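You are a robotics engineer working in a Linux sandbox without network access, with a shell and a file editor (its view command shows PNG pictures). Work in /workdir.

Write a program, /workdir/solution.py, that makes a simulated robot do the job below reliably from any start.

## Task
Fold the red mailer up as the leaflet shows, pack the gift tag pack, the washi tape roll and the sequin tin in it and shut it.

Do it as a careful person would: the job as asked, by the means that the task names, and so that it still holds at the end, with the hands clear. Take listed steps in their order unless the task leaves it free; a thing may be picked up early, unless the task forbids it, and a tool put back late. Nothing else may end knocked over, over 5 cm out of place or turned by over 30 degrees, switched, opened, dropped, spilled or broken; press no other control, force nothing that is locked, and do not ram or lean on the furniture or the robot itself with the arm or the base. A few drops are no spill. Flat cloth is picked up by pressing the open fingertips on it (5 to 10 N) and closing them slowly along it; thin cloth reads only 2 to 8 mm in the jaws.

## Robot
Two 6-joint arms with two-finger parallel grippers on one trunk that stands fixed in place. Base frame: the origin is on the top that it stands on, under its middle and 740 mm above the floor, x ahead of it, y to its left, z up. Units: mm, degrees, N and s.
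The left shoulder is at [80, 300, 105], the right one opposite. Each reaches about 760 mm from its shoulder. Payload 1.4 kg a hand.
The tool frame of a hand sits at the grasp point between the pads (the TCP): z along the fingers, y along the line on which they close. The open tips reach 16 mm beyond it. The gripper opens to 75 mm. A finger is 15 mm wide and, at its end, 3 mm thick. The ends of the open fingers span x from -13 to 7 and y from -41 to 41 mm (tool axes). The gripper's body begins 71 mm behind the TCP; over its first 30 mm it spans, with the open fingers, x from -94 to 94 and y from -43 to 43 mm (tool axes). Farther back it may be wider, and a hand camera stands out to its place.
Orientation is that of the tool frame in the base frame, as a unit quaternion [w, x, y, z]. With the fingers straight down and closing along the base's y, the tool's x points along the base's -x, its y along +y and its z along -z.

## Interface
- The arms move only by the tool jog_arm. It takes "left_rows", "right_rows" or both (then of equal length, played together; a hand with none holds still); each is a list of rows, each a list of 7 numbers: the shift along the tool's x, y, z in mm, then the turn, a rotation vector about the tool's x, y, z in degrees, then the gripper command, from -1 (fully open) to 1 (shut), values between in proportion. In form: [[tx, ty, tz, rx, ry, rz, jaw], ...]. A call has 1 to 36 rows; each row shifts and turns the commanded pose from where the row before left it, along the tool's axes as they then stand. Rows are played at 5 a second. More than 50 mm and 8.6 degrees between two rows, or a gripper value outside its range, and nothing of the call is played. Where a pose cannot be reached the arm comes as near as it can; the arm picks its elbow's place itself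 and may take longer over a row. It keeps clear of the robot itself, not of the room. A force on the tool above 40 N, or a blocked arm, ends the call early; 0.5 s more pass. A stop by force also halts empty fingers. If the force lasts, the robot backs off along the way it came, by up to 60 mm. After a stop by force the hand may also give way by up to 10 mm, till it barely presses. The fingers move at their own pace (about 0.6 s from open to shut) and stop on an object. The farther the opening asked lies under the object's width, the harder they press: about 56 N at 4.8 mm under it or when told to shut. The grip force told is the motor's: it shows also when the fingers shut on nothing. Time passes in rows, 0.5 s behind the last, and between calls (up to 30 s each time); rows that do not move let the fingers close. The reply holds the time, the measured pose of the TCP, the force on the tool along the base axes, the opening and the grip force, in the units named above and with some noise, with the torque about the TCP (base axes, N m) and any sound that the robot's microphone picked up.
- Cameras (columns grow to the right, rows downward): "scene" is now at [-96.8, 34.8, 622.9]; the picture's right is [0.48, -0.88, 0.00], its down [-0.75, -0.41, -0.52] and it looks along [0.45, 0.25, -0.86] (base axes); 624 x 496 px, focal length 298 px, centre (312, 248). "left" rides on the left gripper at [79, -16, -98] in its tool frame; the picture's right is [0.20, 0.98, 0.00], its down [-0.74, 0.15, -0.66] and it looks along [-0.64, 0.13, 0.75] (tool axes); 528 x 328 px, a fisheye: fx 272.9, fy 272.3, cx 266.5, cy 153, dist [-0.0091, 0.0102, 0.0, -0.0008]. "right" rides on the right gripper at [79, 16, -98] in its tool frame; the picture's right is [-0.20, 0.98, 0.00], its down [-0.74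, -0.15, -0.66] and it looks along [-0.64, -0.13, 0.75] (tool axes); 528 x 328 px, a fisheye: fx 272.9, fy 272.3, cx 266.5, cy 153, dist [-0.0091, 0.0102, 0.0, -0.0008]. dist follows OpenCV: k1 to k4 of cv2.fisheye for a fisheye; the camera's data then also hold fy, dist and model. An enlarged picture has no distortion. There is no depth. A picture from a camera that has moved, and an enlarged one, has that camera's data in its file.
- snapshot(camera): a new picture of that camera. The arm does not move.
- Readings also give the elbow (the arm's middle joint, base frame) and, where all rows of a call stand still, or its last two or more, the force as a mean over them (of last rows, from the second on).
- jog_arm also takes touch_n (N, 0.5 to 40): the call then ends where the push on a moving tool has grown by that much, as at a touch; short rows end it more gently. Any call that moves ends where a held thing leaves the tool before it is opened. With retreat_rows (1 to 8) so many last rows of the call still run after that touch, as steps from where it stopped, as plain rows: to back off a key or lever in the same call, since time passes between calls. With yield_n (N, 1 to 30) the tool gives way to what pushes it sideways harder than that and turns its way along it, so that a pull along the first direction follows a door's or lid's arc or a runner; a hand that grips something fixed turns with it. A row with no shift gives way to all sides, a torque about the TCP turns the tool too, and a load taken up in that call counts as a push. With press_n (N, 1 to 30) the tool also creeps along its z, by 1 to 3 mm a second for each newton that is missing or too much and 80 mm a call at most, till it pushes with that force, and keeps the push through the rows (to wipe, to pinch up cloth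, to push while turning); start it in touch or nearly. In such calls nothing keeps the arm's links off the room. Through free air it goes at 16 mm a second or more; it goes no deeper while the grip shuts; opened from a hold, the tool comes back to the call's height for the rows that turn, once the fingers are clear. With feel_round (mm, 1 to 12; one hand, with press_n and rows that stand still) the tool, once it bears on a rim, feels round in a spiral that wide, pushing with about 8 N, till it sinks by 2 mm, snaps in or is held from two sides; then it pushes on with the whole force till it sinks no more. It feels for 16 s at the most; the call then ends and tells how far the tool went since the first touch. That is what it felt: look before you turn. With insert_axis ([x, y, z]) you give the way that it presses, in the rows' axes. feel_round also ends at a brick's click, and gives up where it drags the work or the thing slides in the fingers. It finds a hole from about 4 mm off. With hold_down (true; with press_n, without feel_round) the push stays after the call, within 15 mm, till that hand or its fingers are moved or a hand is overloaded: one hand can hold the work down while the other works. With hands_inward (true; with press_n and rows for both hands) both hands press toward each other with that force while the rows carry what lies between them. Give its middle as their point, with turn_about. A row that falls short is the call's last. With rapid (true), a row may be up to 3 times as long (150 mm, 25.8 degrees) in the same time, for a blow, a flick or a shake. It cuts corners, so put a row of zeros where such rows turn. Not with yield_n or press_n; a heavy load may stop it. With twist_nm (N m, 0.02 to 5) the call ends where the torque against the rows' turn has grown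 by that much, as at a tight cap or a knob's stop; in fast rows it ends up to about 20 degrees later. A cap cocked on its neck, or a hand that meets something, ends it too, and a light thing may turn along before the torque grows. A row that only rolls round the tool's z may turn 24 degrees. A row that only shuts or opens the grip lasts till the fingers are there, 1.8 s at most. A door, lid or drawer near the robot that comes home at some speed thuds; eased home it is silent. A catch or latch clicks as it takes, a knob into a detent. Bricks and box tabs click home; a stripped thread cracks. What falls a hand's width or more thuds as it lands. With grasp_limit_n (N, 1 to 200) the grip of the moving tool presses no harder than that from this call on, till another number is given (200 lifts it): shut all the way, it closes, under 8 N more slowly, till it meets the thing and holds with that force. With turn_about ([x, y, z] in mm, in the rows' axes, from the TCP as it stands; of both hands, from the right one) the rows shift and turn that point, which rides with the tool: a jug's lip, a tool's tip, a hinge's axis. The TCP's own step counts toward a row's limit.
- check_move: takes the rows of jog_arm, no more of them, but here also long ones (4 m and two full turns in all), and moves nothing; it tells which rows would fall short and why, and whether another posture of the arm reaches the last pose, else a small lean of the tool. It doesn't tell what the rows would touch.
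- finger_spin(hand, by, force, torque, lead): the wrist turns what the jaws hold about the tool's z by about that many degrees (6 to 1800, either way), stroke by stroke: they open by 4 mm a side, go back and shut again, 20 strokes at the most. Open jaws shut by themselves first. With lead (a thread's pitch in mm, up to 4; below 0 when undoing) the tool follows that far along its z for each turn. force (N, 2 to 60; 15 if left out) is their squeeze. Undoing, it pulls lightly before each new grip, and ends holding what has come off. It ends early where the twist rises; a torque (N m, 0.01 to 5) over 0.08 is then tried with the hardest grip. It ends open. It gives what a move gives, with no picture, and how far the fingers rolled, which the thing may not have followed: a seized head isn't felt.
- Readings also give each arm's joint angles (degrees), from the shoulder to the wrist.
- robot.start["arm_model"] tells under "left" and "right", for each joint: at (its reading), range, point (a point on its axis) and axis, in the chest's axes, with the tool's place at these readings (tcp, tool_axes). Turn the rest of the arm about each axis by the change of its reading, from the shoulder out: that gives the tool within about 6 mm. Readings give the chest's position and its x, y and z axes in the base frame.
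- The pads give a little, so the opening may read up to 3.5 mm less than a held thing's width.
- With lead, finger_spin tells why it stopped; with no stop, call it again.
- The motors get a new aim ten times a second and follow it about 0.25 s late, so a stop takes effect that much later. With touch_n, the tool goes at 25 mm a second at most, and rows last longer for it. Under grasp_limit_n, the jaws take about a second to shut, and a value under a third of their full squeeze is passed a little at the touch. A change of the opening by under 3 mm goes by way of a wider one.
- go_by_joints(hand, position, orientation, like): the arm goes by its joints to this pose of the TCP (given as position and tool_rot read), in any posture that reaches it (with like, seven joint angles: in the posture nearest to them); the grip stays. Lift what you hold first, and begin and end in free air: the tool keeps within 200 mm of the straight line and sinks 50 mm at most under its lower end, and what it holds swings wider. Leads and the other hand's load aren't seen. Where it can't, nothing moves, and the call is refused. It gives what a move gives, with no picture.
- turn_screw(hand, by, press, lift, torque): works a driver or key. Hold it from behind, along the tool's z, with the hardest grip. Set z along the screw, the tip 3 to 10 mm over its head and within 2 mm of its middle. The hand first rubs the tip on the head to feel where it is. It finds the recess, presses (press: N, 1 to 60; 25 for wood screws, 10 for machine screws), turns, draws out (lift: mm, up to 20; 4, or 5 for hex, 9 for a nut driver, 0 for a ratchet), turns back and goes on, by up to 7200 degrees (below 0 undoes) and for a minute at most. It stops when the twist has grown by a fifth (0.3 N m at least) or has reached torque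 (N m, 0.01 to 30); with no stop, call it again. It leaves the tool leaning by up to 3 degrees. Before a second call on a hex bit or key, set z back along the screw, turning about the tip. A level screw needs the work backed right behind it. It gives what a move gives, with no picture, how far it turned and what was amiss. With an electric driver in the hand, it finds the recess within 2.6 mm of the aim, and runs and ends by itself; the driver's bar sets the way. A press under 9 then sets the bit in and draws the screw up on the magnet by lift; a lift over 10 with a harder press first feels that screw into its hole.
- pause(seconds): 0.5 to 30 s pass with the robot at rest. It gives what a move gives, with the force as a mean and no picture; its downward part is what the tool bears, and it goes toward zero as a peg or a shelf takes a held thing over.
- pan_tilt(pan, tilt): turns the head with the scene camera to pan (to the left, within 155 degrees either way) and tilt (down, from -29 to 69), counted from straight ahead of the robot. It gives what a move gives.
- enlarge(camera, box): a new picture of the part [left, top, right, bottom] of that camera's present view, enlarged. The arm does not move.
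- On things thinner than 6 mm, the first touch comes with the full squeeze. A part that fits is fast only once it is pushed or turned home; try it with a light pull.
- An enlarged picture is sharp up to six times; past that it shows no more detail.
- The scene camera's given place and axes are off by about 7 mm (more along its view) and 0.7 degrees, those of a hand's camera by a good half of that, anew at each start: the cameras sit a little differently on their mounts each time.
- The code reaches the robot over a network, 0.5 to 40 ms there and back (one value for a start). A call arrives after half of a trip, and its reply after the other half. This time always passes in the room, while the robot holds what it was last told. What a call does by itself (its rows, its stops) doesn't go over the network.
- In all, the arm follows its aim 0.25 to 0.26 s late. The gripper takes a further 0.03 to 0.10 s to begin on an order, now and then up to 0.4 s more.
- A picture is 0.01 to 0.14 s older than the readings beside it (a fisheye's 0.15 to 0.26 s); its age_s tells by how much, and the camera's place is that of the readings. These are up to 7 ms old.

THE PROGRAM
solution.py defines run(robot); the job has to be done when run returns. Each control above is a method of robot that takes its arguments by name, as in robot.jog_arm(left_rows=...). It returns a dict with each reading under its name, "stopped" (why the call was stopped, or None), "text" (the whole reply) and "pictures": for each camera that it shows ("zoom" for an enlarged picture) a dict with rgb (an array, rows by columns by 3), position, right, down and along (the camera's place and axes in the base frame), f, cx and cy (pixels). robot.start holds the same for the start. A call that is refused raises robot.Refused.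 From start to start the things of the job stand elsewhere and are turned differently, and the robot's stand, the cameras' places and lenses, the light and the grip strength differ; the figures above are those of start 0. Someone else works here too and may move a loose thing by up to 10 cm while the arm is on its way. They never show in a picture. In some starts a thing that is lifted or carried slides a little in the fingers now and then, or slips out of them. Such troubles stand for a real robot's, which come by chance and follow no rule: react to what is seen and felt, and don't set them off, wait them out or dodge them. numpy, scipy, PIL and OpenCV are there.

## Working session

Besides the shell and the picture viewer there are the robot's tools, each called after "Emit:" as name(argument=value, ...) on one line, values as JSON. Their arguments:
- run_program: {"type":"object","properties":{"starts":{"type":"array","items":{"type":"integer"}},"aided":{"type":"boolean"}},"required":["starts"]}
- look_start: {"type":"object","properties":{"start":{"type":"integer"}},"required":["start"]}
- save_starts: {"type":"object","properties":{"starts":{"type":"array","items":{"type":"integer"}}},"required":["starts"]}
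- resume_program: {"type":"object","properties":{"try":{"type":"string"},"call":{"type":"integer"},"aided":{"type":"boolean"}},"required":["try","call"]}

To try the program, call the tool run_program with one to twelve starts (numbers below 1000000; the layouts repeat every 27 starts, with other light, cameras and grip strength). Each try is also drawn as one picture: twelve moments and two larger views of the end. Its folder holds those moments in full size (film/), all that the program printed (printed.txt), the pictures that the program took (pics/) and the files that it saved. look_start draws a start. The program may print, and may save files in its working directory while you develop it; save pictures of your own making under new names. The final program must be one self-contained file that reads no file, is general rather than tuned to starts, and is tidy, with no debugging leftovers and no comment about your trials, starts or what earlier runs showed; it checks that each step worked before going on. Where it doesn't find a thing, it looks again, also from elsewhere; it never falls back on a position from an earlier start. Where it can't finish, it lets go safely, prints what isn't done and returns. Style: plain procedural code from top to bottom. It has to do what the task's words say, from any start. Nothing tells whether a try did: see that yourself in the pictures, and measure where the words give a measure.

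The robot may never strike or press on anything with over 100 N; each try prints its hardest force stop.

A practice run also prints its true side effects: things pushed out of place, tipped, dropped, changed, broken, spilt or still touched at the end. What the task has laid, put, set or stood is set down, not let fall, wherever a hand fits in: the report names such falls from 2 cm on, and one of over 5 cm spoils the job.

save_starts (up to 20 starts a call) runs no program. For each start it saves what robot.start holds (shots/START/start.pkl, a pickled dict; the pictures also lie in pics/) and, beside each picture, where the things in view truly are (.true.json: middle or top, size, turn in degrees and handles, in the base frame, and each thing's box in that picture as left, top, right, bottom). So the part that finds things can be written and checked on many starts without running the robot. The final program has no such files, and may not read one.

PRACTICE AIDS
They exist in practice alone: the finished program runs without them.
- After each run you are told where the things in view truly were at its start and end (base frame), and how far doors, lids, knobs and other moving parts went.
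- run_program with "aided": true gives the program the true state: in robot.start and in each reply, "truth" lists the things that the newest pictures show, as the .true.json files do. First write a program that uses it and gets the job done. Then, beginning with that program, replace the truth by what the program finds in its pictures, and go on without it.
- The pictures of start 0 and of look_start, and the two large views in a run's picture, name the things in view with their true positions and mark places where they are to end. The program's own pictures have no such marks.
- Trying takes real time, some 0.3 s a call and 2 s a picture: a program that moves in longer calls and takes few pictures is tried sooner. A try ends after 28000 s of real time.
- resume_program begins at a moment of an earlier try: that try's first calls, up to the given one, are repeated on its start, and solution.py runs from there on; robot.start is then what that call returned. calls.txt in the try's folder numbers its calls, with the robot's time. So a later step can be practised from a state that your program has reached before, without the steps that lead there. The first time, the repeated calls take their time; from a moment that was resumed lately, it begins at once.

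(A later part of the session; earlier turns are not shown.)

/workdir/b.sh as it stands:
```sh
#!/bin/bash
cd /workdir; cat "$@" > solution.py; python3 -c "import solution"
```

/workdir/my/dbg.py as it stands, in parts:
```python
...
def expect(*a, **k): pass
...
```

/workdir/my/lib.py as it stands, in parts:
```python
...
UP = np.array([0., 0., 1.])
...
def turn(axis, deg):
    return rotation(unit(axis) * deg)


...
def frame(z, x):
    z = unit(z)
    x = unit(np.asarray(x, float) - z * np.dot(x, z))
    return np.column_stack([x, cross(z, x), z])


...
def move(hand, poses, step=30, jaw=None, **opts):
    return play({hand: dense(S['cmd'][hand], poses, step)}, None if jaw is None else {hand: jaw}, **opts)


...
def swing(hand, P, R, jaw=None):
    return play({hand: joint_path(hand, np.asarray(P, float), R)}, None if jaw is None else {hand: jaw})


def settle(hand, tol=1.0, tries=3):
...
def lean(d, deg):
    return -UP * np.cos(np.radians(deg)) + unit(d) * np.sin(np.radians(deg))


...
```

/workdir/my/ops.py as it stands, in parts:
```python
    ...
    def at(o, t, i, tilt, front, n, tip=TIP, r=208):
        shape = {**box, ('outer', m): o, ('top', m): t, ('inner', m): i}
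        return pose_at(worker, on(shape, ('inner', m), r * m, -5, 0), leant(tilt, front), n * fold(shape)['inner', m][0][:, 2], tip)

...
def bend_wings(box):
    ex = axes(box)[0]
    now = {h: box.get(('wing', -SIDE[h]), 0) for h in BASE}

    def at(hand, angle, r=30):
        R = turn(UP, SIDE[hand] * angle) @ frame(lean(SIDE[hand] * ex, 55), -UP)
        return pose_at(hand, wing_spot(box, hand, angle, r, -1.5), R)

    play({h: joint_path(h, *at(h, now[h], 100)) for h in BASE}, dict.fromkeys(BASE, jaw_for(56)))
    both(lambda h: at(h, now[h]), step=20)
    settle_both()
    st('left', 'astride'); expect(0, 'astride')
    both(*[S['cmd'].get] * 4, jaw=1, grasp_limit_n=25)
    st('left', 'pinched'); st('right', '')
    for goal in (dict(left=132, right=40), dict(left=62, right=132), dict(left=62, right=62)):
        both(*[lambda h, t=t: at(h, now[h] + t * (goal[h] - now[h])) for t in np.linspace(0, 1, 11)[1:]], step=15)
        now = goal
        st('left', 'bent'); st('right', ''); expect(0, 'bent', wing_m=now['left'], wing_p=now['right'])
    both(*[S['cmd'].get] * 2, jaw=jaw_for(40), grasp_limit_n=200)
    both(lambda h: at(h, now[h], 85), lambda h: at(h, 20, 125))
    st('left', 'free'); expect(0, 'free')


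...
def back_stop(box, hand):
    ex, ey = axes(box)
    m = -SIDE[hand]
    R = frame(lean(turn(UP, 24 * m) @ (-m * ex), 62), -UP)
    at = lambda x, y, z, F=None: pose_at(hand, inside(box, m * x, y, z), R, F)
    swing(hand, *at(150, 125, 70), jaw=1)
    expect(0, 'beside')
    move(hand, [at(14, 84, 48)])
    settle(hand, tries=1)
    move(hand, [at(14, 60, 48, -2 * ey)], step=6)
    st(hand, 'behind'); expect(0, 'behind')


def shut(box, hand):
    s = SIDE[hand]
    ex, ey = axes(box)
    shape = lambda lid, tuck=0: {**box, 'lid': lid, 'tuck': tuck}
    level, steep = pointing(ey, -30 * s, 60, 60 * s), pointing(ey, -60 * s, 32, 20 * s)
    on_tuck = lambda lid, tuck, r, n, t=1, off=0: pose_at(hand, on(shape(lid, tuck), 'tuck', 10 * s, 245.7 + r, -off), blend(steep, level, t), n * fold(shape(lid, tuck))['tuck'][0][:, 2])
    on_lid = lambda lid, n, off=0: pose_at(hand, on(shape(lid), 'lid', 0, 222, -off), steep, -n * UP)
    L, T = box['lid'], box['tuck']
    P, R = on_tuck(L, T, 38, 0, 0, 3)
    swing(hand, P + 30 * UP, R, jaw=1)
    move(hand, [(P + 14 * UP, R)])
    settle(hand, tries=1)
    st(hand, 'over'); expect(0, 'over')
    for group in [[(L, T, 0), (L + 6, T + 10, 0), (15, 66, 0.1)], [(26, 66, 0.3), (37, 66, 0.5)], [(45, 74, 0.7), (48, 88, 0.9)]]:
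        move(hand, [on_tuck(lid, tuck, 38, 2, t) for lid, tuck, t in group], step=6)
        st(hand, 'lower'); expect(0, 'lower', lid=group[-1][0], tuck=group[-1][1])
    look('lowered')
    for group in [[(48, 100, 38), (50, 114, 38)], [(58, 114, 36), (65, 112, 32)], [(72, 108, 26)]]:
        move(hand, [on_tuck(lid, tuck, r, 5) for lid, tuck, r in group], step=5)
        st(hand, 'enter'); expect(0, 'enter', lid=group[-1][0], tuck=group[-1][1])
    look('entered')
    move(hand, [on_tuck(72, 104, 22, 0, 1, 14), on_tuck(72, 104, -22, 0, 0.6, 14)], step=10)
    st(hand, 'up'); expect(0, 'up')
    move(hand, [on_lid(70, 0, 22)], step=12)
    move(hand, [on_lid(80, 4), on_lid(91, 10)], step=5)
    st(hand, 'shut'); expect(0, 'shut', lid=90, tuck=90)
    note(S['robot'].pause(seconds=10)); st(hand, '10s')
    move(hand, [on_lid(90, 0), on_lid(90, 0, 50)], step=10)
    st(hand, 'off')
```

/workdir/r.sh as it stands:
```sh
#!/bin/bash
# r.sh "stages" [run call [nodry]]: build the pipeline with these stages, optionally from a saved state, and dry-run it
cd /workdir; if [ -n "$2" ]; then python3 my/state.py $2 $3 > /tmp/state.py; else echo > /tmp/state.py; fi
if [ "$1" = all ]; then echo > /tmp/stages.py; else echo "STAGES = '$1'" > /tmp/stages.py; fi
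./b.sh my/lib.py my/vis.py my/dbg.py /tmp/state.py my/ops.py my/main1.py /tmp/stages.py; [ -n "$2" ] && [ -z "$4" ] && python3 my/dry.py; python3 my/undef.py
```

```bash
cd /workdir; cat my/vis.py; cat my/dry.py; cat my/geo.py
```

```text
MOUNT = {'left': (np.array([78.55, -16.3, -97.7]), rotation([-34.38, -27.93, 74.68])),
         'right': (np.array([78.55, 16.3, -97.7]), rotation([-29.52, -36.23, 96.78]))}
VIEWPOINTS = [(230, -40, 80, -50, 0, -90), (190, 10, 90, -80, 50, -120), (200, 160, 110, -90, 60, -120), (220, 150, 100, -110, 60, -110),
              (230, 210, 130, -80, 30, 30), (220, 80, 90, -20, 40, 120), (190, 40, 70, -60, 0, 110)]


def outline_table():
    polygons = [outline[:, :2].astype('f4') for *_, outline in PANELS.values()]
    rows, fences = [], np.zeros((len(polygons), 8, 3))
    for i, V in enumerate(polygons):
        for j, (a, b) in enumerate(zip(V, np.roll(V, -1, 0))):
            length = np.linalg.norm(b - a)
            n = np.array([(b - a)[1], (a - b)[0]]) / length
            n *= np.sign(n @ (a - V.mean(0)))
            fences[i, j] = *n, -n @ a
            for t in np.arange(4, length - 3, 5):
                p = a + (b - a) * t / length
                cut = all(cv2.pointPolygonTest(W, tuple(map(float, p + n)), False) < 0 for W in polygons)
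                rows.append([i, *p, 1.5, *n, 0, cut])
    rows = np.array(rows)
    return rows[:, 0].astype(int), rows[:, 1:4], rows[:, 4:7], rows[:, 7] > 0, fences


OWNER, RIM, OUTWARD, CUT, FENCES = outline_table()


def mounted(hand, P, R, error):
    return P + R @ (MOUNT[hand][0] + error[12:15]), R @ rotation(error[15:]) @ MOUNT[hand][1]


def shifted(picture, error):
    R = np.column_stack([picture[k] for k in ('right', 'down', 'along')])
    return picture['position'] + R @ error[:3], R @ rotation(error[3:])


def project(view, points, pose=None):
    t, R = pose or view['pose']
    d = (np.atleast_2d(points) - t) @ R
    if 'dist' in view:
        r = np.hypot(d[:, 0], d[:, 1]) + 1e-9
        angle = np.arctan2(r, d[:, 2])
        scale = angle * np.polyval([*view['dist'][::-1], 1], angle ** 2) / r
    else:
        scale = 1 / np.maximum(d[:, 2], 30)
    return d[:, :2] * scale[:, None] * [view['f'], view.get('fy', view['f'])] + [view['cx'], view['cy']]


def arm_cover(view, hands):
    cover = np.zeros(view['rgb'].shape[:2], 'u1')
    for hand in hands:
        P, R = measured(hand)
        base, shoulder, elbow, wrist, W, _ = chain(hand, ik(hand, P, R)[0])[2]
        half = S['last'][hand + '_width'] / 2
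        limbs = [(base, shoulder, 52), (shoulder, elbow, 55), (elbow, elbow + 70 * unit(elbow - shoulder), 66), (elbow + 45 * unit(elbow - shoulder), wrist, 54), (wrist, W, 58), (W, W + 80 * R[:, 2], 48)]
        limbs += [(P + R @ a, P + R @ b, r) for a, b, r in [([-65, 0, -82], [-20, 0, -82], 55), ([-20, 0, -118], MOUNT[hand][0], 14), (MOUNT[hand][0], MOUNT[hand][0], 32)]]
        limbs += [(P + R @ [x, s * (half + 14), -62], P + R @ [0, s * half, 10], 16) for s in (1, -1) for x in (-85, -60, -35, -5)]
        for a, b, radius in limbs:
            points = np.linspace(a, b, 10)
            for (u, v), depth in zip(project(view, points), np.linalg.norm(points - view['pose'][0], axis=1)):
                cv2.circle(cover, (int(np.clip(u, -9999, 9999)), int(np.clip(v, -9999, 9999))), int(1.1 * radius * view['f'] / depth), 1, -1)
    return cover > 0


def prepare(picture, camera):
    view = dict(picture)
    rgb = view['rgb'].astype('f4')
    view['redness'] = (rgb[..., 0] - np.maximum(rgb[..., 1], rgb[..., 2])) / (rgb[..., 0] + rgb[..., 1] + 10)
    if camera in BASE:
        view['q'] = sagged(camera, ik(camera, *reading(camera))[0])
        view['pose'] = mounted(camera, *measured(camera), S['error'][camera])
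        hidden = (cv2.blur(rgb[..., 0], (3, 3)) < 85) | arm_cover(view, [OTHER[camera]])
    else:
        view['pose'] = shifted(picture, S['error']['scene'])
        hidden = arm_cover(view, BASE)
    red = cv2.blur(view['redness'], (3, 3)) > 0.27
    view['hidden'] = hidden & ~red
    view['vote'] = np.where(red, 1, np.where(hidden, 0, -1)).astype('f4')
    return view


def snap(camera):
    return prepare(S['robot'].snapshot(camera=camera)['pictures'][camera], camera)


def head(pan, tilt):
    note(S['robot'].pan_tilt(pan=float(pan), tilt=float(tilt)))
    S['scene'] = snap('scene')
    return S['scene']


def close_up(points, margin):
    H, W = S['scene']['rgb'].shape[:2]
    uv = project(S['scene'], points)
    half = min(max(np.ptp(uv[:, 0]) / 2 + margin, (np.ptp(uv[:, 1]) / 2 + margin) * W / H), W / 2 - 1) * np.array([1, H / W])
    middle = np.clip((uv.min(0) + uv.max(0)) / 2, half, [W, H] - half)
    reply = S['robot'].enlarge(camera='scene', box=[int(v) for v in (*(middle - half), *(middle + half))])
    return prepare(reply['pictures']['zoom'], 'scene')


def frames(box):
    return [np.array(part) for part in zip(*fold(box).values())]


def rim_points(box, local=RIM, owner=OWNER):
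    R, t = frames(box)
    return np.einsum('nij,nj->ni', R[owner], local) + t[owner]


def first_hit(box, eye, points):
    R, t = frames(box)
    origin = np.einsum('pj,pji->pi', eye - t, R)
    rays = (points - eye) @ R
    k = (1.5 - origin[:, None, 2]) / (rays[..., 2] + 1e-9)
    hit = origin[:, None, :] + k[..., None] * rays
    hit[..., 2] = 1
    return np.where((hit @ FENCES.transpose(0, 2, 1) <= 0).all(2) & (k > 0), k, np.inf)


def visible_rim(view, box):
    R, t = frames(box)
    eye = view['pose'][0]
    sight = eye - rim_points(box)
    distance = np.linalg.norm(sight, axis=1)
    sight = np.einsum('nj,nji->ni', sight / distance[:, None], R[OWNER])
    local = RIM + 1.5 * np.sign(sight[:, 2:]) * UP
    P, beyond, ahead = (rim_points(box, local + d) for d in (0, OUTWARD, np.cross(UP, OUTWARD)))
    uv = project(view, P)
    along = project(view, ahead) - uv
    normal = along[:, ::-1] * [1, -1] / (np.linalg.norm(along, axis=1)[:, None] + 1e-9)
    normal *= np.sign(((project(view, beyond) - uv) * normal).sum(1))[:, None]
    aside = normal @ view['pose'][1][:, :2].T
    hits = first_hit(box, eye, P)
    hits[OWNER, np.arange(len(P))] = np.inf
    in_front = (hits.min(0) - 1) * distance > -1
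    clear = np.isinf(first_hit(box, eye, P + 3 * aside).min(0)) & np.isinf(first_hit(box, eye, P + 8 * aside).min(0))
    cut_shows = CUT & ((sight * OUTWARD).sum(1) > 0.45) & (box.get('back', 0) > 45)
    framed = (uv > 4).all(1) & (uv < np.array(view['rgb'].shape[1::-1]) - 5).all(1)
    keep = in_front & framed & (clear | cut_shows) & (abs(sight[:, 2]) > 0.08)
    return local[keep], OWNER[keep], uv[keep], normal[keep]


def edge_profile(view, uv, normal, reach):
    steps = np.arange(-reach - 2, reach + 2.1, 0.5)
    along = normal[:, ::-1] * [1, -1]
    sample = lambda image, q: map_coordinates(image, [q[..., 1], q[..., 0]], order=1, cval=np.nan, output='f4')
    q = uv[:, None] + steps[:, None] * normal[:, None]
    redness = sum(sample(view['redness'], q + d * along[:, None]) for d in (-2, 0, 2)) / 3
    hidden = sample(view['hidden'].astype('f4'), q + 1.5 * normal[:, None])[:, 4:-4] != 0
    drop = np.nan_to_num(np.minimum(redness[:, 1:-7], 0.6) - redness[:, 7:-1]) * (redness[:, :-8] > 0.28)
    return steps[4:-4], np.where(hidden, 0, np.maximum(drop, 0)), hidden


def match_edges(view, box, reach):
    local, owner, uv, normal = visible_rim(view, box)
    steps, drop, hidden = edge_profile(view, uv, normal, reach)
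    best = np.argmax(np.minimum(drop, 0.3) + 0.2 * drop - 0.003 * abs(steps), 1)
    found = drop[np.arange(len(best)), best] > 0.14
    weight = drop ** 3 * (abs(steps - steps[best, None]) <= 2) + 1e-12
    offset = weight @ steps / weight.sum(1)
    return dict(local=local[found], owner=owner[found], at=(uv + offset[:, None] * normal)[found], normal=normal[found],
                offset=offset[found], expected=(~hidden[:, len(steps) // 2]).sum())


def edge_errors(view, match, box, pose=None):
    return ((project(view, rim_points(box, match['local'], match['owner']), pose) - match['at']) * match['normal']).sum(1)


def locate_blank(view):
    cell, corner = 6, np.array([-260, -760])
    X, Y = np.meshgrid(np.arange(180) * cell + corner[0], np.arange(254) * cell + corner[1])
    uv = project(view, np.stack([X, Y, 0 * X + 3], -1).reshape(-1, 3)).reshape(*X.shape, 2).astype('f4')
    votes = cv2.remap(view['vote'], uv, None, cv2.INTER_LINEAR)
    results = []
    for yaw in range(0, 360, 4):
        shape = np.zeros((109, 109), 'u1')
        for *_, outline in PANELS.values():
            cv2.fillConvexPoly(shape, np.round(16 * ((outline @ turn(UP, yaw).T)[:, :2] / cell + 54)).astype('i4'), 1, shift=4)
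        pattern = 1.5 * shape - 0.5 * cv2.dilate(shape, np.ones((7, 7)))
        _, score, _, (i, j) = cv2.minMaxLoc(cv2.matchTemplate(votes, pattern.astype('f4'), cv2.TM_CCORR))
        results.append((score / shape.sum(), corner[0] + (i + 54) * cell, corner[1] + (j + 54) * cell, yaw))
    score, x, y, yaw = max(results)
    return score, dict(x=float(x), y=float(y), yaw=float(yaw))


def fit_edges(views, box, spread, prior=None, reaches=(10, 6, 4, 3)):
    keys = list(spread)
    prior, scale = np.array([(prior or box).get(k, 0.) for k in keys]), np.array(list(spread.values()), float)
    for reach in reaches:
        matches = [match_edges(view, box, reach) for view in views]

        def errors(values):
            trial = {**box, **dict(zip(keys, values))}
            return np.concatenate([edge_errors(v, m, trial) for v, m in zip(views, matches)] + [1.5 * (values - prior) / scale])

        box = {**box, **dict(zip(keys, least_squares(errors, [box.get(k, 0.) for k in keys], loss='soft_l1', f_scale=reach / 6, ftol=1e-3).x))}
    matches = [match_edges(view, box, 3) for view in views]
    return box, sum((abs(m['offset']) < 1.5).sum() for m in matches) / max(20, sum(m['expected'] for m in matches))


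def fit_camera(view, box):
    t, R = view['pose']
    moved = lambda x: (t + x[:3], rotation(x[3:]) @ R)
    x = np.zeros(6)
    for reach in (36, 24, 14, 8, 4, 3):
        match = match_edges({**view, 'pose': moved(x)}, box, reach)
        errors = lambda x: np.r_[edge_errors(view, match, box, moved(x)), x[:3] / (8 if reach > 20 else 40), x[3:] / 6]
        x = least_squares(errors, x, loss='cauchy', f_scale=max(0.7, reach / 6), ftol=1e-3).x
    good = abs(edge_errors(view, match, box, moved(x))) < 1.2
    return {k: match[k][good] for k in ('local', 'owner', 'at', 'normal')} if good.sum() > max(30, 0.55 * match['expected']) else None


FINGER_ENDS = np.array([[5, -39, 15.5], [5, 39, 15.5]])


def finger_ends(hand, views):
    image = np.percentile([view['rgb'][..., 0] for view in views], 60, axis=0).astype('f4')
    ends = []
    for u, v in project(views[0], FINGER_ENDS, MOUNT[hand]).astype(int) - [35, 32]:
        patch = cv2.resize(image[v:v + 80, u:u + 70], None, fx=4, fy=4, interpolation=cv2.INTER_CUBIC)
        dark = patch < (np.percentile(patch, 5) + np.median(patch[:60])) / 2
        _, labels, stats, _ = cv2.connectedComponentsWithStats(dark.astype('u1'))
        rows, columns = np.nonzero(labels == 1 + np.argmax(stats[1:, 4]))
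        ends.append([u + columns[rows < rows.min() + 10].mean() / 4 - 0.4, v + rows.min() / 4 - 0.5])
    return np.array(ends)


def solve_errors(box, scene, pictures):
    scene_match = fit_camera(scene, box)
    matches = {hand: [(view, m) for view in views for m in [fit_camera(view, box)] if m] for hand, views in pictures.items()}
    if scene_match is None or min(map(len, matches.values())) < 4:
        return None
    ends = {hand: finger_ends(hand, views) for hand, views in pictures.items()}
    split = lambda x: ({**box, 'x': x[0], 'y': x[1], 'yaw': x[2]}, dict(scene=x[3:9], left=x[9:27], right=x[27:]))
    weighed = lambda e: e / np.sqrt(len(e) / 20)

    def errors(x):
        trial, error = split(x)
        parts = [2 * weighed(edge_errors(scene, scene_match, trial, shifted(scene, error['scene']))), error['scene'] / [7, 7, 12, 0.7, 0.7, 0.7]]
        for hand in BASE:
            e = error[hand]
            parts += [weighed(edge_errors(view, m, trial, mounted(hand, *corrected(hand, view['q'], e), e))) for view, m in matches[hand]]
            parts += [(e - USUAL_ERROR) / ERROR_SPREAD, 1.5 * (project(pictures[hand][0], FINGER_ENDS, mounted(hand, np.zeros(3), np.eye(3), e)) - ends[hand]).ravel()]
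        return np.concatenate(parts)

    result = least_squares(errors, np.r_[box['x'], box['y'], box['yaw'], np.zeros(6), USUAL_ERROR, USUAL_ERROR], loss='soft_l1', f_scale=2, ftol=1e-4)
    say('calibrated', [len(m) for m in matches.values()], round(result.cost))
    return split(result.x)
import sys,pickle,json;sys.path.insert(0,'/workdir/my');sys.path.insert(0,'/workdir')
import geo,numpy as np
import solution as M
from scipy.spatial.transform import Rotation as Rot
if M.STATE: M.KNOWN.update(M.STATE[1])
box=eval(sys.argv[1]) if len(sys.argv)>1 else M.tb()
raw=M.pose_at; seen=set()
def warn(k,msg):
    if k not in seen: seen.add(k); print('!!',msg)
def where():
    f=sys._getframe(); out=[]
    while f:
        n=f.f_code.co_name
        if f.f_code.co_filename.endswith('solution.py') and n not in('run','job','play','move','call','<listcomp>','<lambda>','<genexpr>'): out.append(f'{n}:{f.f_lineno}')
        f=f.f_back
    return '<'.join(out[:3])
def pose_at(hand,p,R,F=None,tip=M.TIP):
    if F is not None:
        q,sl=M.ik(hand,*raw(hand,p,R,F,tip))
        if sl<1: warn(('L',where(),hand),f'line {where()} loaded {hand} q={np.round(q)} slack {sl:.0f}')
    return raw(hand,p,R,None,tip)
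M.pose_at=pose_at
class Mock:
    Refused=RuntimeError
    def __init__(s):
        s.pose={h:(np.array([397.,sg*295,115]),np.diag([-1.,1,-1])) for h,sg in(('left',1),('right',-1))}; s.gap={h:75 for h in s.pose}; s.rows=0; s.calls=0
        if M.STATE: s.pose=dict(M.STATE[0]['cmd']); s.gap={h:37.5*(1-j) for h,j in M.STATE[0]['jaw'].items()}
        for k in [k for k in (M.STATE[0] if M.STATE else []) if k[0]=='held' and M.STATE[0][k]]: s.pose[k[1]]=M.STATE[0]['cmd'][k[1]]=raw(k[1],*M.STATE[0][k])
        s.start=s.reply()
    def reply(s):
        r={'stopped':None,'text':'','pictures':{k:dict(rgb=np.zeros((496,624,3),'u1'),position=np.array([-97,0,620.]),right=np.array([0,-1.,0]),down=np.array([-.86,0,-.5]),along=np.array([.5,0,-.86]),f=298,cx=312,cy=248) for k in('scene','zoom','left','right')}}
        for h,(P,R) in s.pose.items():
            x,y,z,w=Rot.from_matrix(R).as_quat()
            r.update({h+'_position':P,h+'_tool_rot':[w,x,y,z],h+'_ft_force':[0,0,0.],h+'_wrist_torque':[0,0,0.],h+'_width':s.gap[h],h+'_finger_force':0})
        r['truth']=[dict(name='red mailer',centre=[box['x'],box['y'],2],yaw=box['yaw'],tilt=0)]+[dict(name='red mailer '+n,now=box.get(k,0)) for n,k in M.NAMES.items()]
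        return r
    def jog_arm(s,**k):
        rows={h:k[h+'_rows'] for h in s.pose if h+'_rows' in k}; s.calls+=1
        for i in range(len(list(rows.values())[0])):
            s.rows+=1
            for h in rows:
                r=rows[h][i]; P,R=s.pose[h]; s.pose[h]=P+R@r[:3],R@Rot.from_rotvec(r[3:6],degrees=True).as_matrix(); s.gap[h]=37.5*(1-r[6])
                if np.linalg.norm(r[:3])>50 or np.linalg.norm(r[3:6])>8.6: warn(('row',where()),f'line {where()} row too long')
                P,R=s.pose[h]
                for n,V in geo.hand_solids(h,s.gap[h]).items():
                    z=(P+V@R.T)[:,2].min()
                    if z<(5 if not n.startswith('fing') else -8): warn((n,where(),h),f'line {where()} {h} {n} z={z:.0f}')
            f=sys._getframe(); names=[]
            while f: names.append(f.f_code.co_name); f=f.f_back
            if {'swing','go_home','withdraw'}&set(names):
                pl=geo.fold(box)
                for h in rows:
                    P,R=s.pose[h]; pts=P+np.vstack([geo.fill(V,4) for V in geo.hand_solids(h,s.gap[h]).values()])@R.T
                    d,n=min((geo.poly_dist(pts,n,pl).min(),str(n)) for n in geo.PANELS)
                    if d<12: warn(('sw',s.calls,h,n),f'{names[2:6]} {h} sweeps {n} {d:.0f} row {i}')
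            n,d=geo.selfclear(s.pose)
            if d<8: warn((n,where()),f'line {where()} self {n} {d}')
        return s.reply()
    def __getattr__(s,n): return lambda **k:s.reply()
rob=Mock()
def expect(show=False,tag='',**k):
    for n,v in k.items(): box[eval(n.replace('_p',"',1)").replace('_m',"',-1)").replace('fe',"('front ear").replace('be',"('back ear").replace('outer',"('outer").replace('inner',"('inner").replace('top',"('top").replace('wing',"('wing")) if n[-2:] in('_p','_m') else n]=v
    M.learn(M.note(rob.reply()))
    geo.report(rob.pose,rob.gap,box,tag=tag)
    if show: IMS.append(geo.draw(rob.pose,rob.gap,box))
IMS=[]; M.DRY=True
M.snap=lambda c:None; M.look=lambda *a,**k:M.tb(); M.keep=lambda *a,**k:None; M.say=print; M.mine=lambda p:np.array(p,float); M.true_pose=M.motor_pose=lambda h,P,R:(P,R)
if M.STATE: M.STATE[0].pop('gauge',0)
M.expect=expect; M.st=lambda *a,**k:None; M.dump=lambda:None
M.run(rob); print('calls',rob.calls,'rows',rob.rows)
if IMS: geo.show(IMS)
import sys;sys.path.insert(0,'/workdir/my')
from lib import *
from PIL import Image
def hand_solids(hand,gap):
    out={}
    for s in (1,-1):
        g=gap/2
        out['fing%+d'%s]=np.array([(x,s*(g+t*k),z) for x,z,t in [(5,15,2.5),(-7,15,2.5),(5,-15,7),(-37,-15,7),(5,-70,24),(-95,-70,24),(-95,-57,20)] for k in (0,1)],float)
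    bx=lambda a,b:np.array([(x,y,z) for x in (a[0],b[0]) for y in (a[1],b[1]) for z in (a[2],b[2])],float)
    out['rack']=bx((-95,-gap/2-32,-85),(5,gap/2+32,-68))
    out['body']=bx((-95,-47,-100),(5,47,-72))
    t=np.linspace(0,2*np.pi,9)[:-1]
    out['motor']=np.array([(-44+31*np.cos(a),31*np.sin(a),z) for a in t for z in (-100,-195)])
    cy=-16 if hand=='left' else 16
    out['cam']=np.array([(79+a,cy+b,-98+c) for a,c in [(17,0),(-17,0),(0,17),(0,-17)] for b in (-13,13)],float)
    out['stalk']=np.array([(x,y+b,z+c) for x,y,z in [(-15,0,-118),(70,cy,-100)] for b in (-5,5) for c in (-5,5)],float)
    return out
def fill(V,n=5):
    t=np.linspace(0,1,n+1)[1:-1,None,None]
    i,j=np.triu_indices(len(V),1)
    return np.vstack([V,(V[i]*(1-t)+V[j]*t).reshape(-1,3)])
def links(hand,P,R):
    az,sh,el,wr,side,roll=np.radians(ik(hand,P,R)[0])
    r=np.array([np.cos(az),np.sin(az),0]); along=lambda a:r*np.sin(a)+UP*np.cos(a)
    s=BASE[hand]+20*r+105*UP; e=s+264*along(sh); j=e+252.2*along(sh+el-np.radians(13.76)); w=j+74*along(sh+el+wr)
    x0=along(sh+el+wr+np.pi/2)
    cam=P+R@[79,-16 if hand=='left' else 16,-98]
    return dict(base=(BASE[hand],BASE[hand]+105*UP,45),upper=(s,e,35),fore=(e,j,35),wrist=(j,w,35),m5=(w,w-55*x0,30),motor=(w,w+80*R[:,2],32),body=(P+R@[-75,0,-72],P+R@[-15,0,-72],45),fing=(P+R@[-30,0,-50],P+R@[0,0,10],20),cam=(cam,cam,18),stalk=(P+R@[-20,0,-118],cam,6))
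def segd(a,b):
    t=np.linspace(0,1,12)[:,None]; A=a[0]+(a[1]-a[0])*t; d=b[1]-b[0]
    s=np.clip((A-b[0])@d/max(d@d,1e-9),0,1)[:,None]
    return np.linalg.norm(A-b[0]-s*d,axis=1).min()-a[2]-b[2]
POLE=(np.array([-10,0,0.]),np.array([-70,0,600.]),25)
def poly_dist(pts,name,placed):
    R,t=placed[name]; L=(pts-t)@R; V=PANELS[name][3][:,:2]
    e=np.roll(V,-1,0)-V; d=L[:,None,:2]-V
    s=np.clip((d*e).sum(2)/(e*e).sum(1),0,1); dist=np.linalg.norm(d-s[...,None]*e,axis=2).min(1)
    cr=e[:,0]*d[...,1]-e[:,1]*d[...,0]; ins=(cr>=0).all(1)|(cr<=0).all(1)
    return np.hypot(np.where(ins,0,dist),L[:,2]-1.5)-1.5
def selfclear(poses):
    L={h:links(h,*poses[h]) for h in poses}; c={}
    for h in L:
        for a in ['body','fing','cam','motor','stalk']:
            for b in ['base','upper']: c[h[0]+'.'+a+'-'+b]=segd(L[h][a],L[h][b])
        for a in L[h]: c[h[0]+'.'+a+'-pole']=segd(L[h][a],POLE)
    if len(L)==2:
        for a in L['left']:
            for b in L['right']: c['l.'+a+'-r.'+b]=segd(L['left'][a],L['right'][b])
    k=min(c,key=c.get); return k,round(c[k])
def report(poses,gaps,box=None,lim=12,tag=''):
    out=[tag]
    for h,(P,R) in poses.items():
        q,sl=ik(h,P,R); out.append(f'{h[0]} q={np.round(q).astype(int)} sl={sl:.0f}')
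        pts={k:P+fill(V,8)@R.T for k,V in hand_solids(h,gaps[h]).items()}
        for k,(a,b,r) in links(h,P,R).items():
            if k in('fore','wrist','m5'): pts[k]=(np.linspace(a,b,12)[:,None]+r*np.vstack([np.eye(3),-np.eye(3)])).reshape(-1,3)
        near=[f'{k}/table {p[:,2].min():.0f}' for k,p in pts.items() if p[:,2].min()<lim and not k.startswith('fing')]
        if box:
            pl=fold(box)
            for k,p in pts.items():
                for n in PANELS:
                    d=poly_dist(p,n,pl).min()
                    if d<lim and (pl[n][0][2,2]<0.999 or not k.startswith('fing')): near.append(f"{k}/{n if isinstance(n,str) else n[0]+'%+d'%n[1]} {d:.0f}")
        out.append(', '.join(near))
    out.append('self %s %d'%selfclear(poses)); print(' | '.join(out))
def draw(poses,gaps,box,views=((60,25),(150,25),(90,89)),scale=0.9,size=(440,400),centre=None):
    from scipy.spatial import ConvexHull
    ims=[]; C=np.array([box['x'],box['y'],70.]) if centre is None else centre
    polys=[]
    pl=fold(box)
    for n,(R,t) in pl.items():
        V=PANELS[n][3]@R.T+t; m=V.mean(0)
        for a,b in zip(V,np.roll(V,-1,0)):
            ab=(a+b)/2
            for tri in ([m,(m+a)/2,(m+ab)/2],[m,(m+b)/2,(m+ab)/2],[(m+a)/2,a,ab,(m+ab)/2],[(m+b)/2,b,ab,(m+ab)/2]): polys.append((np.array(tri),(230,70,60),R[:,2]))
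    for h,(P,R) in poses.items():
        so=[P+V@R.T for V in hand_solids(h,gaps[h]).values()]
        for k,(a,b,r) in links(h,P,R).items():
            if k in('base','upper','fore','wrist','m5'): so.append((np.array([a,b])[:,None]+0.8*r*np.vstack([np.eye(3),-np.eye(3)])).reshape(-1,3))
        for V in so:
            H=ConvexHull(V,qhull_options='QJ')
            for s,e in zip(H.simplices,H.equations): polys.append((V[s],(110,140,230) if h=='left' else (110,200,120),e[:3]))
    for az,el in views:
        v=turn(UP,az)@np.array([np.cos(np.radians(el)),0,np.sin(np.radians(el))]); r=unit(np.cross(UP,v)); u=np.cross(v,r)
        im=np.full((size[1],size[0],3),245,'u1'); zb=np.full(size[::-1],-1e9)
        for V,col,n in polys:
            p=np.stack([size[0]/2+scale*(V-C)@r,size[1]/2-scale*(V-C)@u],1); dep=(V-C)@v
            x0,y0=np.maximum(np.floor(p.min(0)).astype(int),0); x1,y1=np.minimum(np.ceil(p.max(0)).astype(int)+1,size)
            if x1<=x0 or y1<=y0 or abs(n@v)<0.02: continue
            m=np.zeros((y1-y0,x1-x0),'u1'); cv2.fillConvexPoly(m,np.round((p-[x0,y0])*16).astype('i4'),1,shift=4)
            Y,X=np.mgrid[y0:y1,x0:x1]; d=dep[0]-((X-p[0,0])*(n@r)-(Y-p[0,1])*(n@u))/scale/(n@v)
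            k=(m>0)&(d>zb[y0:y1,x0:x1]); zb[y0:y1,x0:x1][k]=d[k]; im[y0:y1,x0:x1][k]=np.array(col)*(0.45+0.55*abs(n@unit(v+0.6*UP+0.3*r)))
        ims.append(im)
    return np.hstack(ims)
def show(ims): Image.fromarray(np.vstack(ims)).save('/workdir/my/o.png')
```

```bash
cd /workdir; time ./r.sh "wings close" 069_start22 378
```

```text
astride | l q=[-12   0 110  53 -53  70] sl=35 |  | r q=[ 11  -1 111  54  53 -70] sl=34 |  | self r.cam-upper 195
UNREACH left 19 20 (array([ -62.2,   25.3,   79. ,   95. ,   52.6, -113.8]), np.float64(-7.00343789016587))
bent | l q=[ -62   25   79   95   53 -114] sl=-7 | fing+1/wing-1 -1, fing-1/wing-1 -1, body/tuck 10 | r q=[ 27 -28 137  19  19 -14] sl=38 | fing+1/wing+1 -1, fing-1/wing+1 -1 | self l.m5-r.body 13
UNREACH left 0 20 (array([ -62.5,   22. ,   83.4,   89.9,   53.5, -108.8]), np.float64(-1.9206436975933059))
UNREACH right 19 20 (array([ 61.8,  23.9,  81. ,  93.9, -52.7, 113.1]), np.float64(-5.880986381709121))
!! line both:249<bend_wings:1076<wings:1288 self l.body-r.m5 -1
bent | l q=[-44 -28 137  17  13 -10] sl=38 | fing+1/wing-1 -1, fing-1/wing-1 -1 | r q=[ 62  24  81  94 -53 113] sl=-6 | fing+1/wing+1 -1, fing-1/wing+1 -1, body/tuck 10 | self l.body-r.m5 -9
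bent | l q=[-44 -28 137  17  13 -10] sl=38 | fing+1/wing-1 -1, fing-1/wing-1 -1 | r q=[ 43 -30 138  18 -12   9] sl=37 | fing+1/wing+1 -1, fing-1/wing+1 -1 | self r.cam-upper 121
free | l q=[  5 -22 128  54 -52  65] sl=34 |  | r q=[ -7 -21 127  56  53 -68] sl=32 |  | self l.cam-upper 108
by | l q=[ -4   0 119  47 -71  76] sl=17 | fing-1/wing-1 11 | r q=[  3   1 118  51  72 -80] sl=16 | fing+1/wing+1 11 | self r.motor-upper 191
pushed | l q=[-11  -4 125  27 -69  57] sl=19 | fing-1/wing-1 -1 | r q=[ 10  -4 125  31  69 -60] sl=19 | fing+1/wing+1 -1 | self l.fing-r.fing 147
pushed | l q=[-14  -4 126  21 -67  51] sl=21 | fing-1/wing-1 -1 | r q=[ 13  -4 126  24  68 -53] sl=20 | fing+1/wing+1 -1 | self l.fing-r.fing 118
over | l q=[-17  -5 128  15 -66  46] sl=22 | fing+1/lid 8, fing+1/tuck 8, fing+1/wing-1 8, fing-1/wing-1 -1 | r q=[ 16  -5 128  18  66 -48] sl=22 | fing+1/wing+1 -1, fing-1/lid 8, fing-1/tuck 8, fing-1/wing+1 8 | self l.fing-r.fing 94
over | l q=[-18  -5 128  12 -65  43] sl=23 | fing+1/lid 4, fing+1/tuck 4, fing+1/wing-1 4, fing-1/wing-1 -1 | r q=[ 17  -5 128  15  65 -45] sl=23 | fing+1/wing+1 -1, fing-1/lid 4, fing-1/tuck 4, fing-1/wing+1 4 | self l.fing-r.fing 78
over | l q=[-19  -3 127  11 -64  42] sl=24 | fing+1/lid 2, fing+1/tuck 1, fing+1/wing-1 2, fing-1/wing-1 -1 | r q=[ 18  -4 127  13  65 -44] sl=23 | fing+1/wing+1 -1, fing-1/lid 2, fing-1/tuck 1, fing-1/wing+1 2 | self l.fing-r.fing 67
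free | l q=[  3   4 115  70 -72 100] sl=16 |  | r q=[  -4    5  114   74   71 -104] sl=14 |  | self r.body-upper 170
held | l q=[  0 -15 114  65   0   0] sl=23 |  | r q=[ 48 -11 133  33  21 -37] sl=42 | fing+1/front -0, fing-1/front -1 | self l.cam-upper 74
pinched | l q=[-21  -2 101  42 -58  46] sl=30 | fing+1/tuck -1, fing-1/tuck -1 | r q=[ 48 -11 133  33  21 -37] sl=42 | fing+1/front -0, fing-1/front -1 | self l.fing-r.body 102
tuck | l q=[-27 -19 128   8 -45  60] sl=43 | fing+1/tuck -1, fing-1/tuck -1 | r q=[ 48 -11 133  33  21 -37] sl=42 | fing+1/front -0, fing-1/front -1 | self l.fing-r.body 101
tuck | l q=[-31 -16 158 -48 -35  85] sl=17 | fing+1/tuck -2, fing+1/wing-1 9, fing-1/tuck -2, fing-1/wing-1 -1 | r q=[ 48 -11 133  33  21 -37] sl=42 | fing+1/front -0, fing-1/front -1 | self l.body-r.body 54
free | l q=[-20 -42 142  12 -48  71] sl=33 |  | r q=[ 48 -11 133  33  21 -37] sl=42 | fing+1/front -0, fing-1/front -1 | self r.cam-upper 112
UNREACH right 25 26 (array([   1. ,   43.7,   70. ,  102.7,   54.4, -132.1]), np.float64(-14.66505374457077))
beside | l q=[  0 -15 114  65   0   0] sl=23 |  | r q=[   1   44   70  103   54 -132] sl=-15 |  | self l.cam-upper 74
UNREACH right 0 5 (array([   4.9,   40.8,   75.2,   95.6,   56.6, -126.4]), np.float64(-8.36332266137154))
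behind | l q=[  0 -15 114  65   0   0] sl=23 |  | r q=[ 23  27  99  56  62 -93] sl=25 | fing+1/back -1, fing+1/lid -1, fing+1/wing+1 2, fing-1/back -1, fing-1/lid -1, rack/lid -1, rack/tuck 6, rack/wing+1 -1, body/lid -1, body/tuck -0, body/wing+1 -1, motor/lid 5, motor/wing+1 5 | self l.cam-upper 74
over | l q=[-52  14  65  69  -4  27] sl=19 | fing+1/tuck 11, fing-1/tuck 9 | r q=[ 23  27  99  56  62 -93] sl=25 | fing+1/back -1, fing+1/lid -1, fing+1/wing+1 2, fing-1/back -1, fing-1/lid -1, rack/lid -1, rack/tuck 6, rack/wing+1 -1, body/lid -1, body/tuck -0, body/wing+1 -1, motor/lid 5, motor/wing+1 5 | self l.fing-r.body 34
lower | l q=[-60   4  88  55   3  22] sl=33 | fing+1/tuck -1, fing-1/tuck -1 | r q=[ 23  27  99  56  62 -93] sl=25 | fing+1/back -1, fing+1/lid -1, fing+1/wing+1 8, fing-1/back -1, fing-1/lid -1, rack/lid 3, rack/wing+1 3, body/lid -1, body/tuck 3, body/wing+1 -1 | self l.fing-r.body 38
lower | l q=[-74  -6 110  37  23  19] sl=51 | fing+1/tuck -1, fing-1/tuck -1 | r q=[ 23  27  99  56  62 -93] sl=25 | fing+1/back -1, fing+1/lid -1, fing+1/wing+1 10, fing-1/back -1, fing-1/lid -1, rack/lid 12, rack/wing+1 12, body/lid 11, body/wing+1 11 | self l.fing-r.body 69
lower | l q=[-83  -6 127  16  41  23] sl=47 | fing+1/tuck -1, fing-1/tuck -1 | r q=[ 23  27  99  56  62 -93] sl=25 | fing+1/back -1, fing+1/lid -1, fing+1/wing+1 11, fing-1/back -1, fing-1/lid -1 | self l.wrist-pole 68
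enter | l q=[-82  -4 131   6  43  27] sl=44 | fing+1/tuck -1, fing-1/tuck -1 | r q=[ 23  27  99  56  62 -93] sl=25 | fing+1/back -1, fing+1/lid -1, fing+1/wing+1 11, fing-1/back -1, fing-1/lid -1 | self l.wrist-pole 71
enter | l q=[-84  -2 134   2  44  26] sl=41 | fing+1/tuck -1, fing-1/tuck -1 | r q=[ 23  27  99  56  62 -93] sl=25 | fing+1/back -1, fing+1/lid -1, fing+1/wing+1 11, fing-1/back -1, fing-1/lid -1 | self l.wrist-pole 61
enter | l q=[-85  -1 135   0  45  25] sl=40 | fing+1/tuck -1, fing-1/front 10, fing-1/tuck -1 | r q=[ 23  27  99  56  62 -93] sl=25 | fing+1/back -1, fing+1/lid -1, fing+1/wing+1 11, fing-1/back -1, fing-1/lid -1 | self l.wrist-pole 56
up | l q=[-80  -6 119  29  30  16] sl=56 |  | r q=[ 23  27  99  56  62 -93] sl=25 | fing+1/back -1, fing+1/lid -1, fing+1/wing+1 11, fing-1/back -1, fing-1/lid -1 | self l.wrist-pole 87
shut | l q=[-61   1 118  30   1  19] sl=57 | fing+1/lid -1, fing-1/lid -1 | r q=[ 23  27  99  56  62 -93] sl=25 | fing+1/back -1, fing+1/lid -1, fing+1/wing+1 12, fing-1/back -1, fing-1/lid -1 | self l.body-r.body 41
UNREACH right 4 5 (array([   3.2,   38.8,   66.7,  108.2,   55.6, -129. ]), np.float64(-20.208476124143942))
UNREACH right 0 25 (array([   3.1,   36.7,   68.6,  106.5,   53.4, -123.8]), np.float64(-18.485741433640044))
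calls 57 rows 461
real	0m5.722s
user	0m6.199s
sys	0m0.124s
```

```bash
cd /workdir; python3 - <<'E'
import re
s=open('my/ops.py').read()
s=s.replace("(dict(left=132, right=40), dict(left=62, right=132), dict(left=62, right=62))","(dict(left=122, right=35), dict(left=56, right=122), dict(left=58, right=58))")
s=s.replace("""    swing(hand, *at(150, 125, 70), jaw=1)
    expect(0, 'beside')
    move(hand, [at(14, 84, 48)])
    settle(hand, tries=1)
    move(hand, [at(14, 60, 48, -2 * ey)], step=6)""","""    swing(hand, *at(130, 95, 60), jaw=1)
    expect(0, 'beside')
    move(hand, [at(66, 82, 44)])
    settle(hand, tries=1)
    move(hand, [at(66, 60, 44, -2 * ey)], step=6)""")
s=s.replace("R = frame(lean(turn(UP, 24 * m) @ (-m * ex), 62), -UP)","R = frame(lean(turn(UP, 18 * m) @ (-m * ex), 62), -UP)")
s=s.replace("'tuck', 10 * s, 245.7 + r","'tuck', 30 * s, 245.7 + r")
open('my/ops.py','w').write(s)
E
./r.sh "wings close" 069_start22 378 | cut -c1-330; tail -5 runs/069_start22/lines.txt
```

```text
astride | l q=[-12   0 110  53 -53  70] sl=35 |  | r q=[ 11  -1 111  54  53 -70] sl=34 |  | self r.cam-upper 195
bent | l q=[-63  16  91  80  55 -99] sl=8 | fing+1/wing-1 -1, fing-1/wing-1 -1 | r q=[ 23 -26 135  20  25 -19] sl=40 | fing+1/wing+1 -1, fing-1/wing+1 -1 | self l.m5-r.body 44
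bent | l q=[-40 -29 138  17   5  -3] sl=37 | fing+1/wing-1 -1, fing-1/wing-1 -1 | r q=[ 62  14  93  79 -55  98] sl=9 | fing+1/wing+1 -1, fing-1/wing+1 -1 | self l.body-r.m5 23
bent | l q=[-42 -29 138  17   8  -6] sl=37 | fing+1/wing-1 -1, fing-1/wing-1 -1 | r q=[ 40 -30 138  17  -7   5] sl=37 | fing+1/wing+1 -1, fing-1/wing+1 -1 | self r.cam-upper 117
free | l q=[  5 -22 128  54 -52  65] sl=34 |  | r q=[ -7 -21 127  56  53 -68] sl=32 |  | self l.cam-upper 108
by | l q=[ -4   1 118  49 -72  77] sl=16 | fing-1/wing-1 11 | r q=[  3   2 117  53  72 -81] sl=16 | fing+1/wing+1 11 | self r.motor-upper 191
pushed | l q=[-11  -4 125  27 -69  57] sl=19 | fing-1/wing-1 -1 | r q=[ 10  -4 125  31  69 -60] sl=19 | fing+1/wing+1 -1 | self l.fing-r.fing 147
pushed | l q=[-14  -4 126  21 -67  51] sl=21 | fing-1/wing-1 -1 | r q=[ 13  -4 126  24  68 -53] sl=20 | fing+1/wing+1 -1 | self l.fing-r.fing 118
over | l q=[-17  -5 128  15 -66  46] sl=22 | fing+1/lid 8, fing+1/tuck 8, fing+1/wing-1 8, fing-1/wing-1 -1 | r q=[ 16  -5 128  18  66 -48] sl=22 | fing+1/wing+1 -1, fing-1/lid 8, fing-1/tuck 8, fing-1/wing+1 8 | self l.fing-r.fing 94
over | l q=[-18  -5 128  12 -65  43] sl=23 | fing+1/lid 4, fing+1/tuck 4, fing+1/wing-1 4, fing-1/wing-1 -1 | r q=[ 17  -5 128  15  65 -45] sl=23 | fing+1/wing+1 -1, fing-1/lid 4, fing-1/tuck 4, fing-1/wing+1 4 | self l.fing-r.fing 78
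over | l q=[-19  -3 127  11 -64  42] sl=24 | fing+1/lid 2, fing+1/tuck 1, fing+1/wing-1 2, fing-1/wing-1 -1 | r q=[ 18  -4 127  13  65 -44] sl=23 | fing+1/wing+1 -1, fing-1/lid 2, fing-1/tuck 1, fing-1/wing+1 2 | self l.fing-r.fing 67
free | l q=[  3   4 115  70 -72 100] sl=16 |  | r q=[  -4    5  114   74   71 -104] sl=14 |  | self r.body-upper 170
held | l q=[  0 -15 114  65   0   0] sl=23 |  | r q=[ 48 -11 133  33  21 -37] sl=42 | fing+1/front -0, fing-1/front -1 | self l.cam-upper 74
pinched | l q=[-21  -2 101  42 -58  46] sl=30 | fing+1/tuck -1, fing-1/tuck -1 | r q=[ 48 -11 133  33  21 -37] sl=42 | fing+1/front -0, fing-1/front -1 | self l.fing-r.body 102
tuck | l q=[-27 -19 128   8 -45  60] sl=43 | fing+1/tuck -1, fing-1/tuck -1 | r q=[ 48 -11 133  33  21 -37] sl=42 | fing+1/front -0, fing-1/front -1 | self l.fing-r.body 101
tuck | l q=[-31 -16 158 -48 -35  85] sl=17 | fing+1/tuck -1, fing+1/wing-1 9, fing-1/tuck -1, fing-1/wing-1 -1 | r q=[ 48 -11 133  33  21 -37] sl=42 | fing+1/front -0, fing-1/front -1 | self l.body-r.body 54
free | l q=[-20 -42 142  12 -48  71] sl=33 |  | r q=[ 48 -11 133  33  21 -37] sl=42 | fing+1/front -0, fing-1/front -1 | self r.cam-upper 112
UNREACH right 22 23 (array([   3.5,   31.2,   91.3,   82.8,   58.7, -118.9]), np.float64(-0.920339346899965))
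beside | l q=[  0 -15 114  65   0   0] sl=23 |  | r q=[   3   31   91   83   59 -119] sl=-1 |  | self l.cam-upper 74
behind | l q=[  0 -15 114  65   0   0] sl=23 |  | r q=[ 15  22 107  57  62 -97] sl=21 | cam/table 11, fing+1/back -1, fing+1/lid -1, fing+1/back ear+1 -1, fing+1/wing+1 -1, fing+1/outer+1 -1, fing+1/top+1 1, fing+1/inner+1 2, fing-1/back -1, fing-1/lid -1, fing-1/back ear+1 6, fing-1/wing+1 3, fing-1/outer+1 7, fing-1/top+1 9, f
over | l q=[-54  19  59  70  -3  25] sl=18 | fing+1/tuck 11, fing-1/tuck 9 | r q=[ 15  22 107  57  62 -97] sl=21 | cam/table 11, fing+1/back -1, fing+1/lid -1, fing+1/back ear+1 -1, fing+1/wing+1 -1, fing+1/outer+1 -1, fing+1/top+1 1, fing+1/inner+1 2, fing-1/back -1, fing-1/lid -1, fing-1/back ear+1 6, fing-1/wing+1 3, fing-1/o
lower | l q=[-61   7  83  55   4  21] sl=33 | fing+1/tuck -1, fing-1/tuck -1 | r q=[ 15  22 107  57  62 -97] sl=21 | cam/table 11, fing+1/back -1, fing+1/lid -1, fing+1/back ear+1 -1, fing+1/wing+1 -1, fing+1/outer+1 -1, fing+1/top+1 1, fing+1/inner+1 2, fing-1/back -1, fing-1/lid -1, fing-1/back ear+1 6, fing-1/wing+1 3, fing-1
lower | l q=[-75  -1 106  37  24  18] sl=51 | fing+1/tuck -1, fing-1/tuck -1 | r q=[ 15  22 107  57  62 -97] sl=21 | cam/table 11, fing+1/back -1, fing+1/lid -1, fing+1/back ear+1 -1, fing+1/wing+1 -1, fing+1/outer+1 -1, fing+1/top+1 1, fing+1/inner+1 2, fing-1/back -1, fing-1/lid -0, fing-1/back ear+1 6, fing-1/wing+1 4, fing-1
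lower | l q=[-84  -1 122  16  41  22] sl=47 | fing+1/tuck -1, fing-1/tuck -1 | r q=[ 15  22 107  57  62 -97] sl=21 | cam/table 11, fing+1/back -1, fing+1/lid -1, fing+1/back ear+1 -1, fing+1/wing+1 0, fing+1/outer+1 -1, fing+1/top+1 1, fing+1/inner+1 2, fing-1/back -1, fing-1/lid 0, fing-1/back ear+1 6, fing-1/wing+1 4, fing-1/o
enter | l q=[-83   0 127   6  44  27] sl=44 | fing+1/tuck -1, fing-1/tuck -1 | r q=[ 15  22 107  57  62 -97] sl=21 | cam/table 11, fing+1/back -1, fing+1/lid -1, fing+1/back ear+1 -1, fing+1/wing+1 0, fing+1/outer+1 -1, fing+1/top+1 1, fing+1/inner+1 2, fing-1/back -1, fing-1/lid 0, fing-1/back ear+1 6, fing-1/wing+1 4, fing-1/o
enter | l q=[-84   3 130   2  45  25] sl=43 | fing+1/tuck -1, fing-1/tuck -1 | r q=[ 15  22 107  57  62 -97] sl=21 | cam/table 11, fing+1/back -1, fing+1/lid -1, fing+1/back ear+1 -1, fing+1/wing+1 0, fing+1/outer+1 -1, fing+1/top+1 1, fing+1/inner+1 2, fing-1/back -1, fing-1/lid 0, fing-1/back ear+1 6, fing-1/wing+1 4, fing-1/o
enter | l q=[-85   4 131   1  45  25] sl=43 | fing+1/tuck -1, fing-1/front 10, fing-1/tuck -1 | r q=[ 15  22 107  57  62 -97] sl=21 | cam/table 11, fing+1/back -1, fing+1/lid -1, fing+1/back ear+1 -1, fing+1/wing+1 0, fing+1/outer+1 -1, fing+1/top+1 1, fing+1/inner+1 2, fing-1/back -1, fing-1/lid 0, fing-1/back ear+1 6, fing-1/w
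up | l q=[-81  -2 115  29  30  16] sl=58 |  | r q=[ 15  22 107  57  62 -97] sl=21 | cam/table 11, fing+1/back -1, fing+1/lid -1, fing+1/back ear+1 -1, fing+1/wing+1 0, fing+1/outer+1 -1, fing+1/top+1 1, fing+1/inner+1 2, fing-1/back -1, fing-1/lid 0, fing-1/back ear+1 6, fing-1/wing+1 4, fing-1/outer+1 7, fing-1/top+1 9, fing-1/
shut | l q=[-61   1 118  30   1  19] sl=57 | fing+1/lid -1, fing-1/lid -1 | r q=[ 15  22 107  57  62 -97] sl=21 | cam/table 11, fing+1/back -1, fing+1/lid -0, fing+1/back ear+1 -1, fing+1/wing+1 0, fing+1/outer+1 -1, fing+1/top+1 1, fing+1/inner+1 2, fing-1/back -1, fing-1/lid 0, fing-1/back ear+1 6, fing-1/wing+1 4, fing-1/oute
UNREACH right 4 5 (array([  -6.2,   33.6,   76.8,  107.3,   53.7, -133.7]), np.float64(-19.280283022204884))
UNREACH right 0 26 (array([  -5.9,   31.7,   78.2,  105.7,   51.6, -128.6]), np.float64(-17.69914482578828))
calls 57 rows 458
LOOK in (250,129,287) F91 B91 L11 T54 w+17 w-17
shut r 168,-19,33 F 0,1,0 w0 (249,133,287) F91 B91 L10 T54 w+15 w-17
10s r 169,-20,32 F 0,1,2 w0 (249,133,287) F91 B91 L10 T54 w+15 w-17
off r 156,-24,105 F -0,-1,-1 w0 (251,136,289) F91 B91 L10 T54 w+15 w-17
LOOK end (351,336,-6) F91 B91 L5 T46 w+15 w-17
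```

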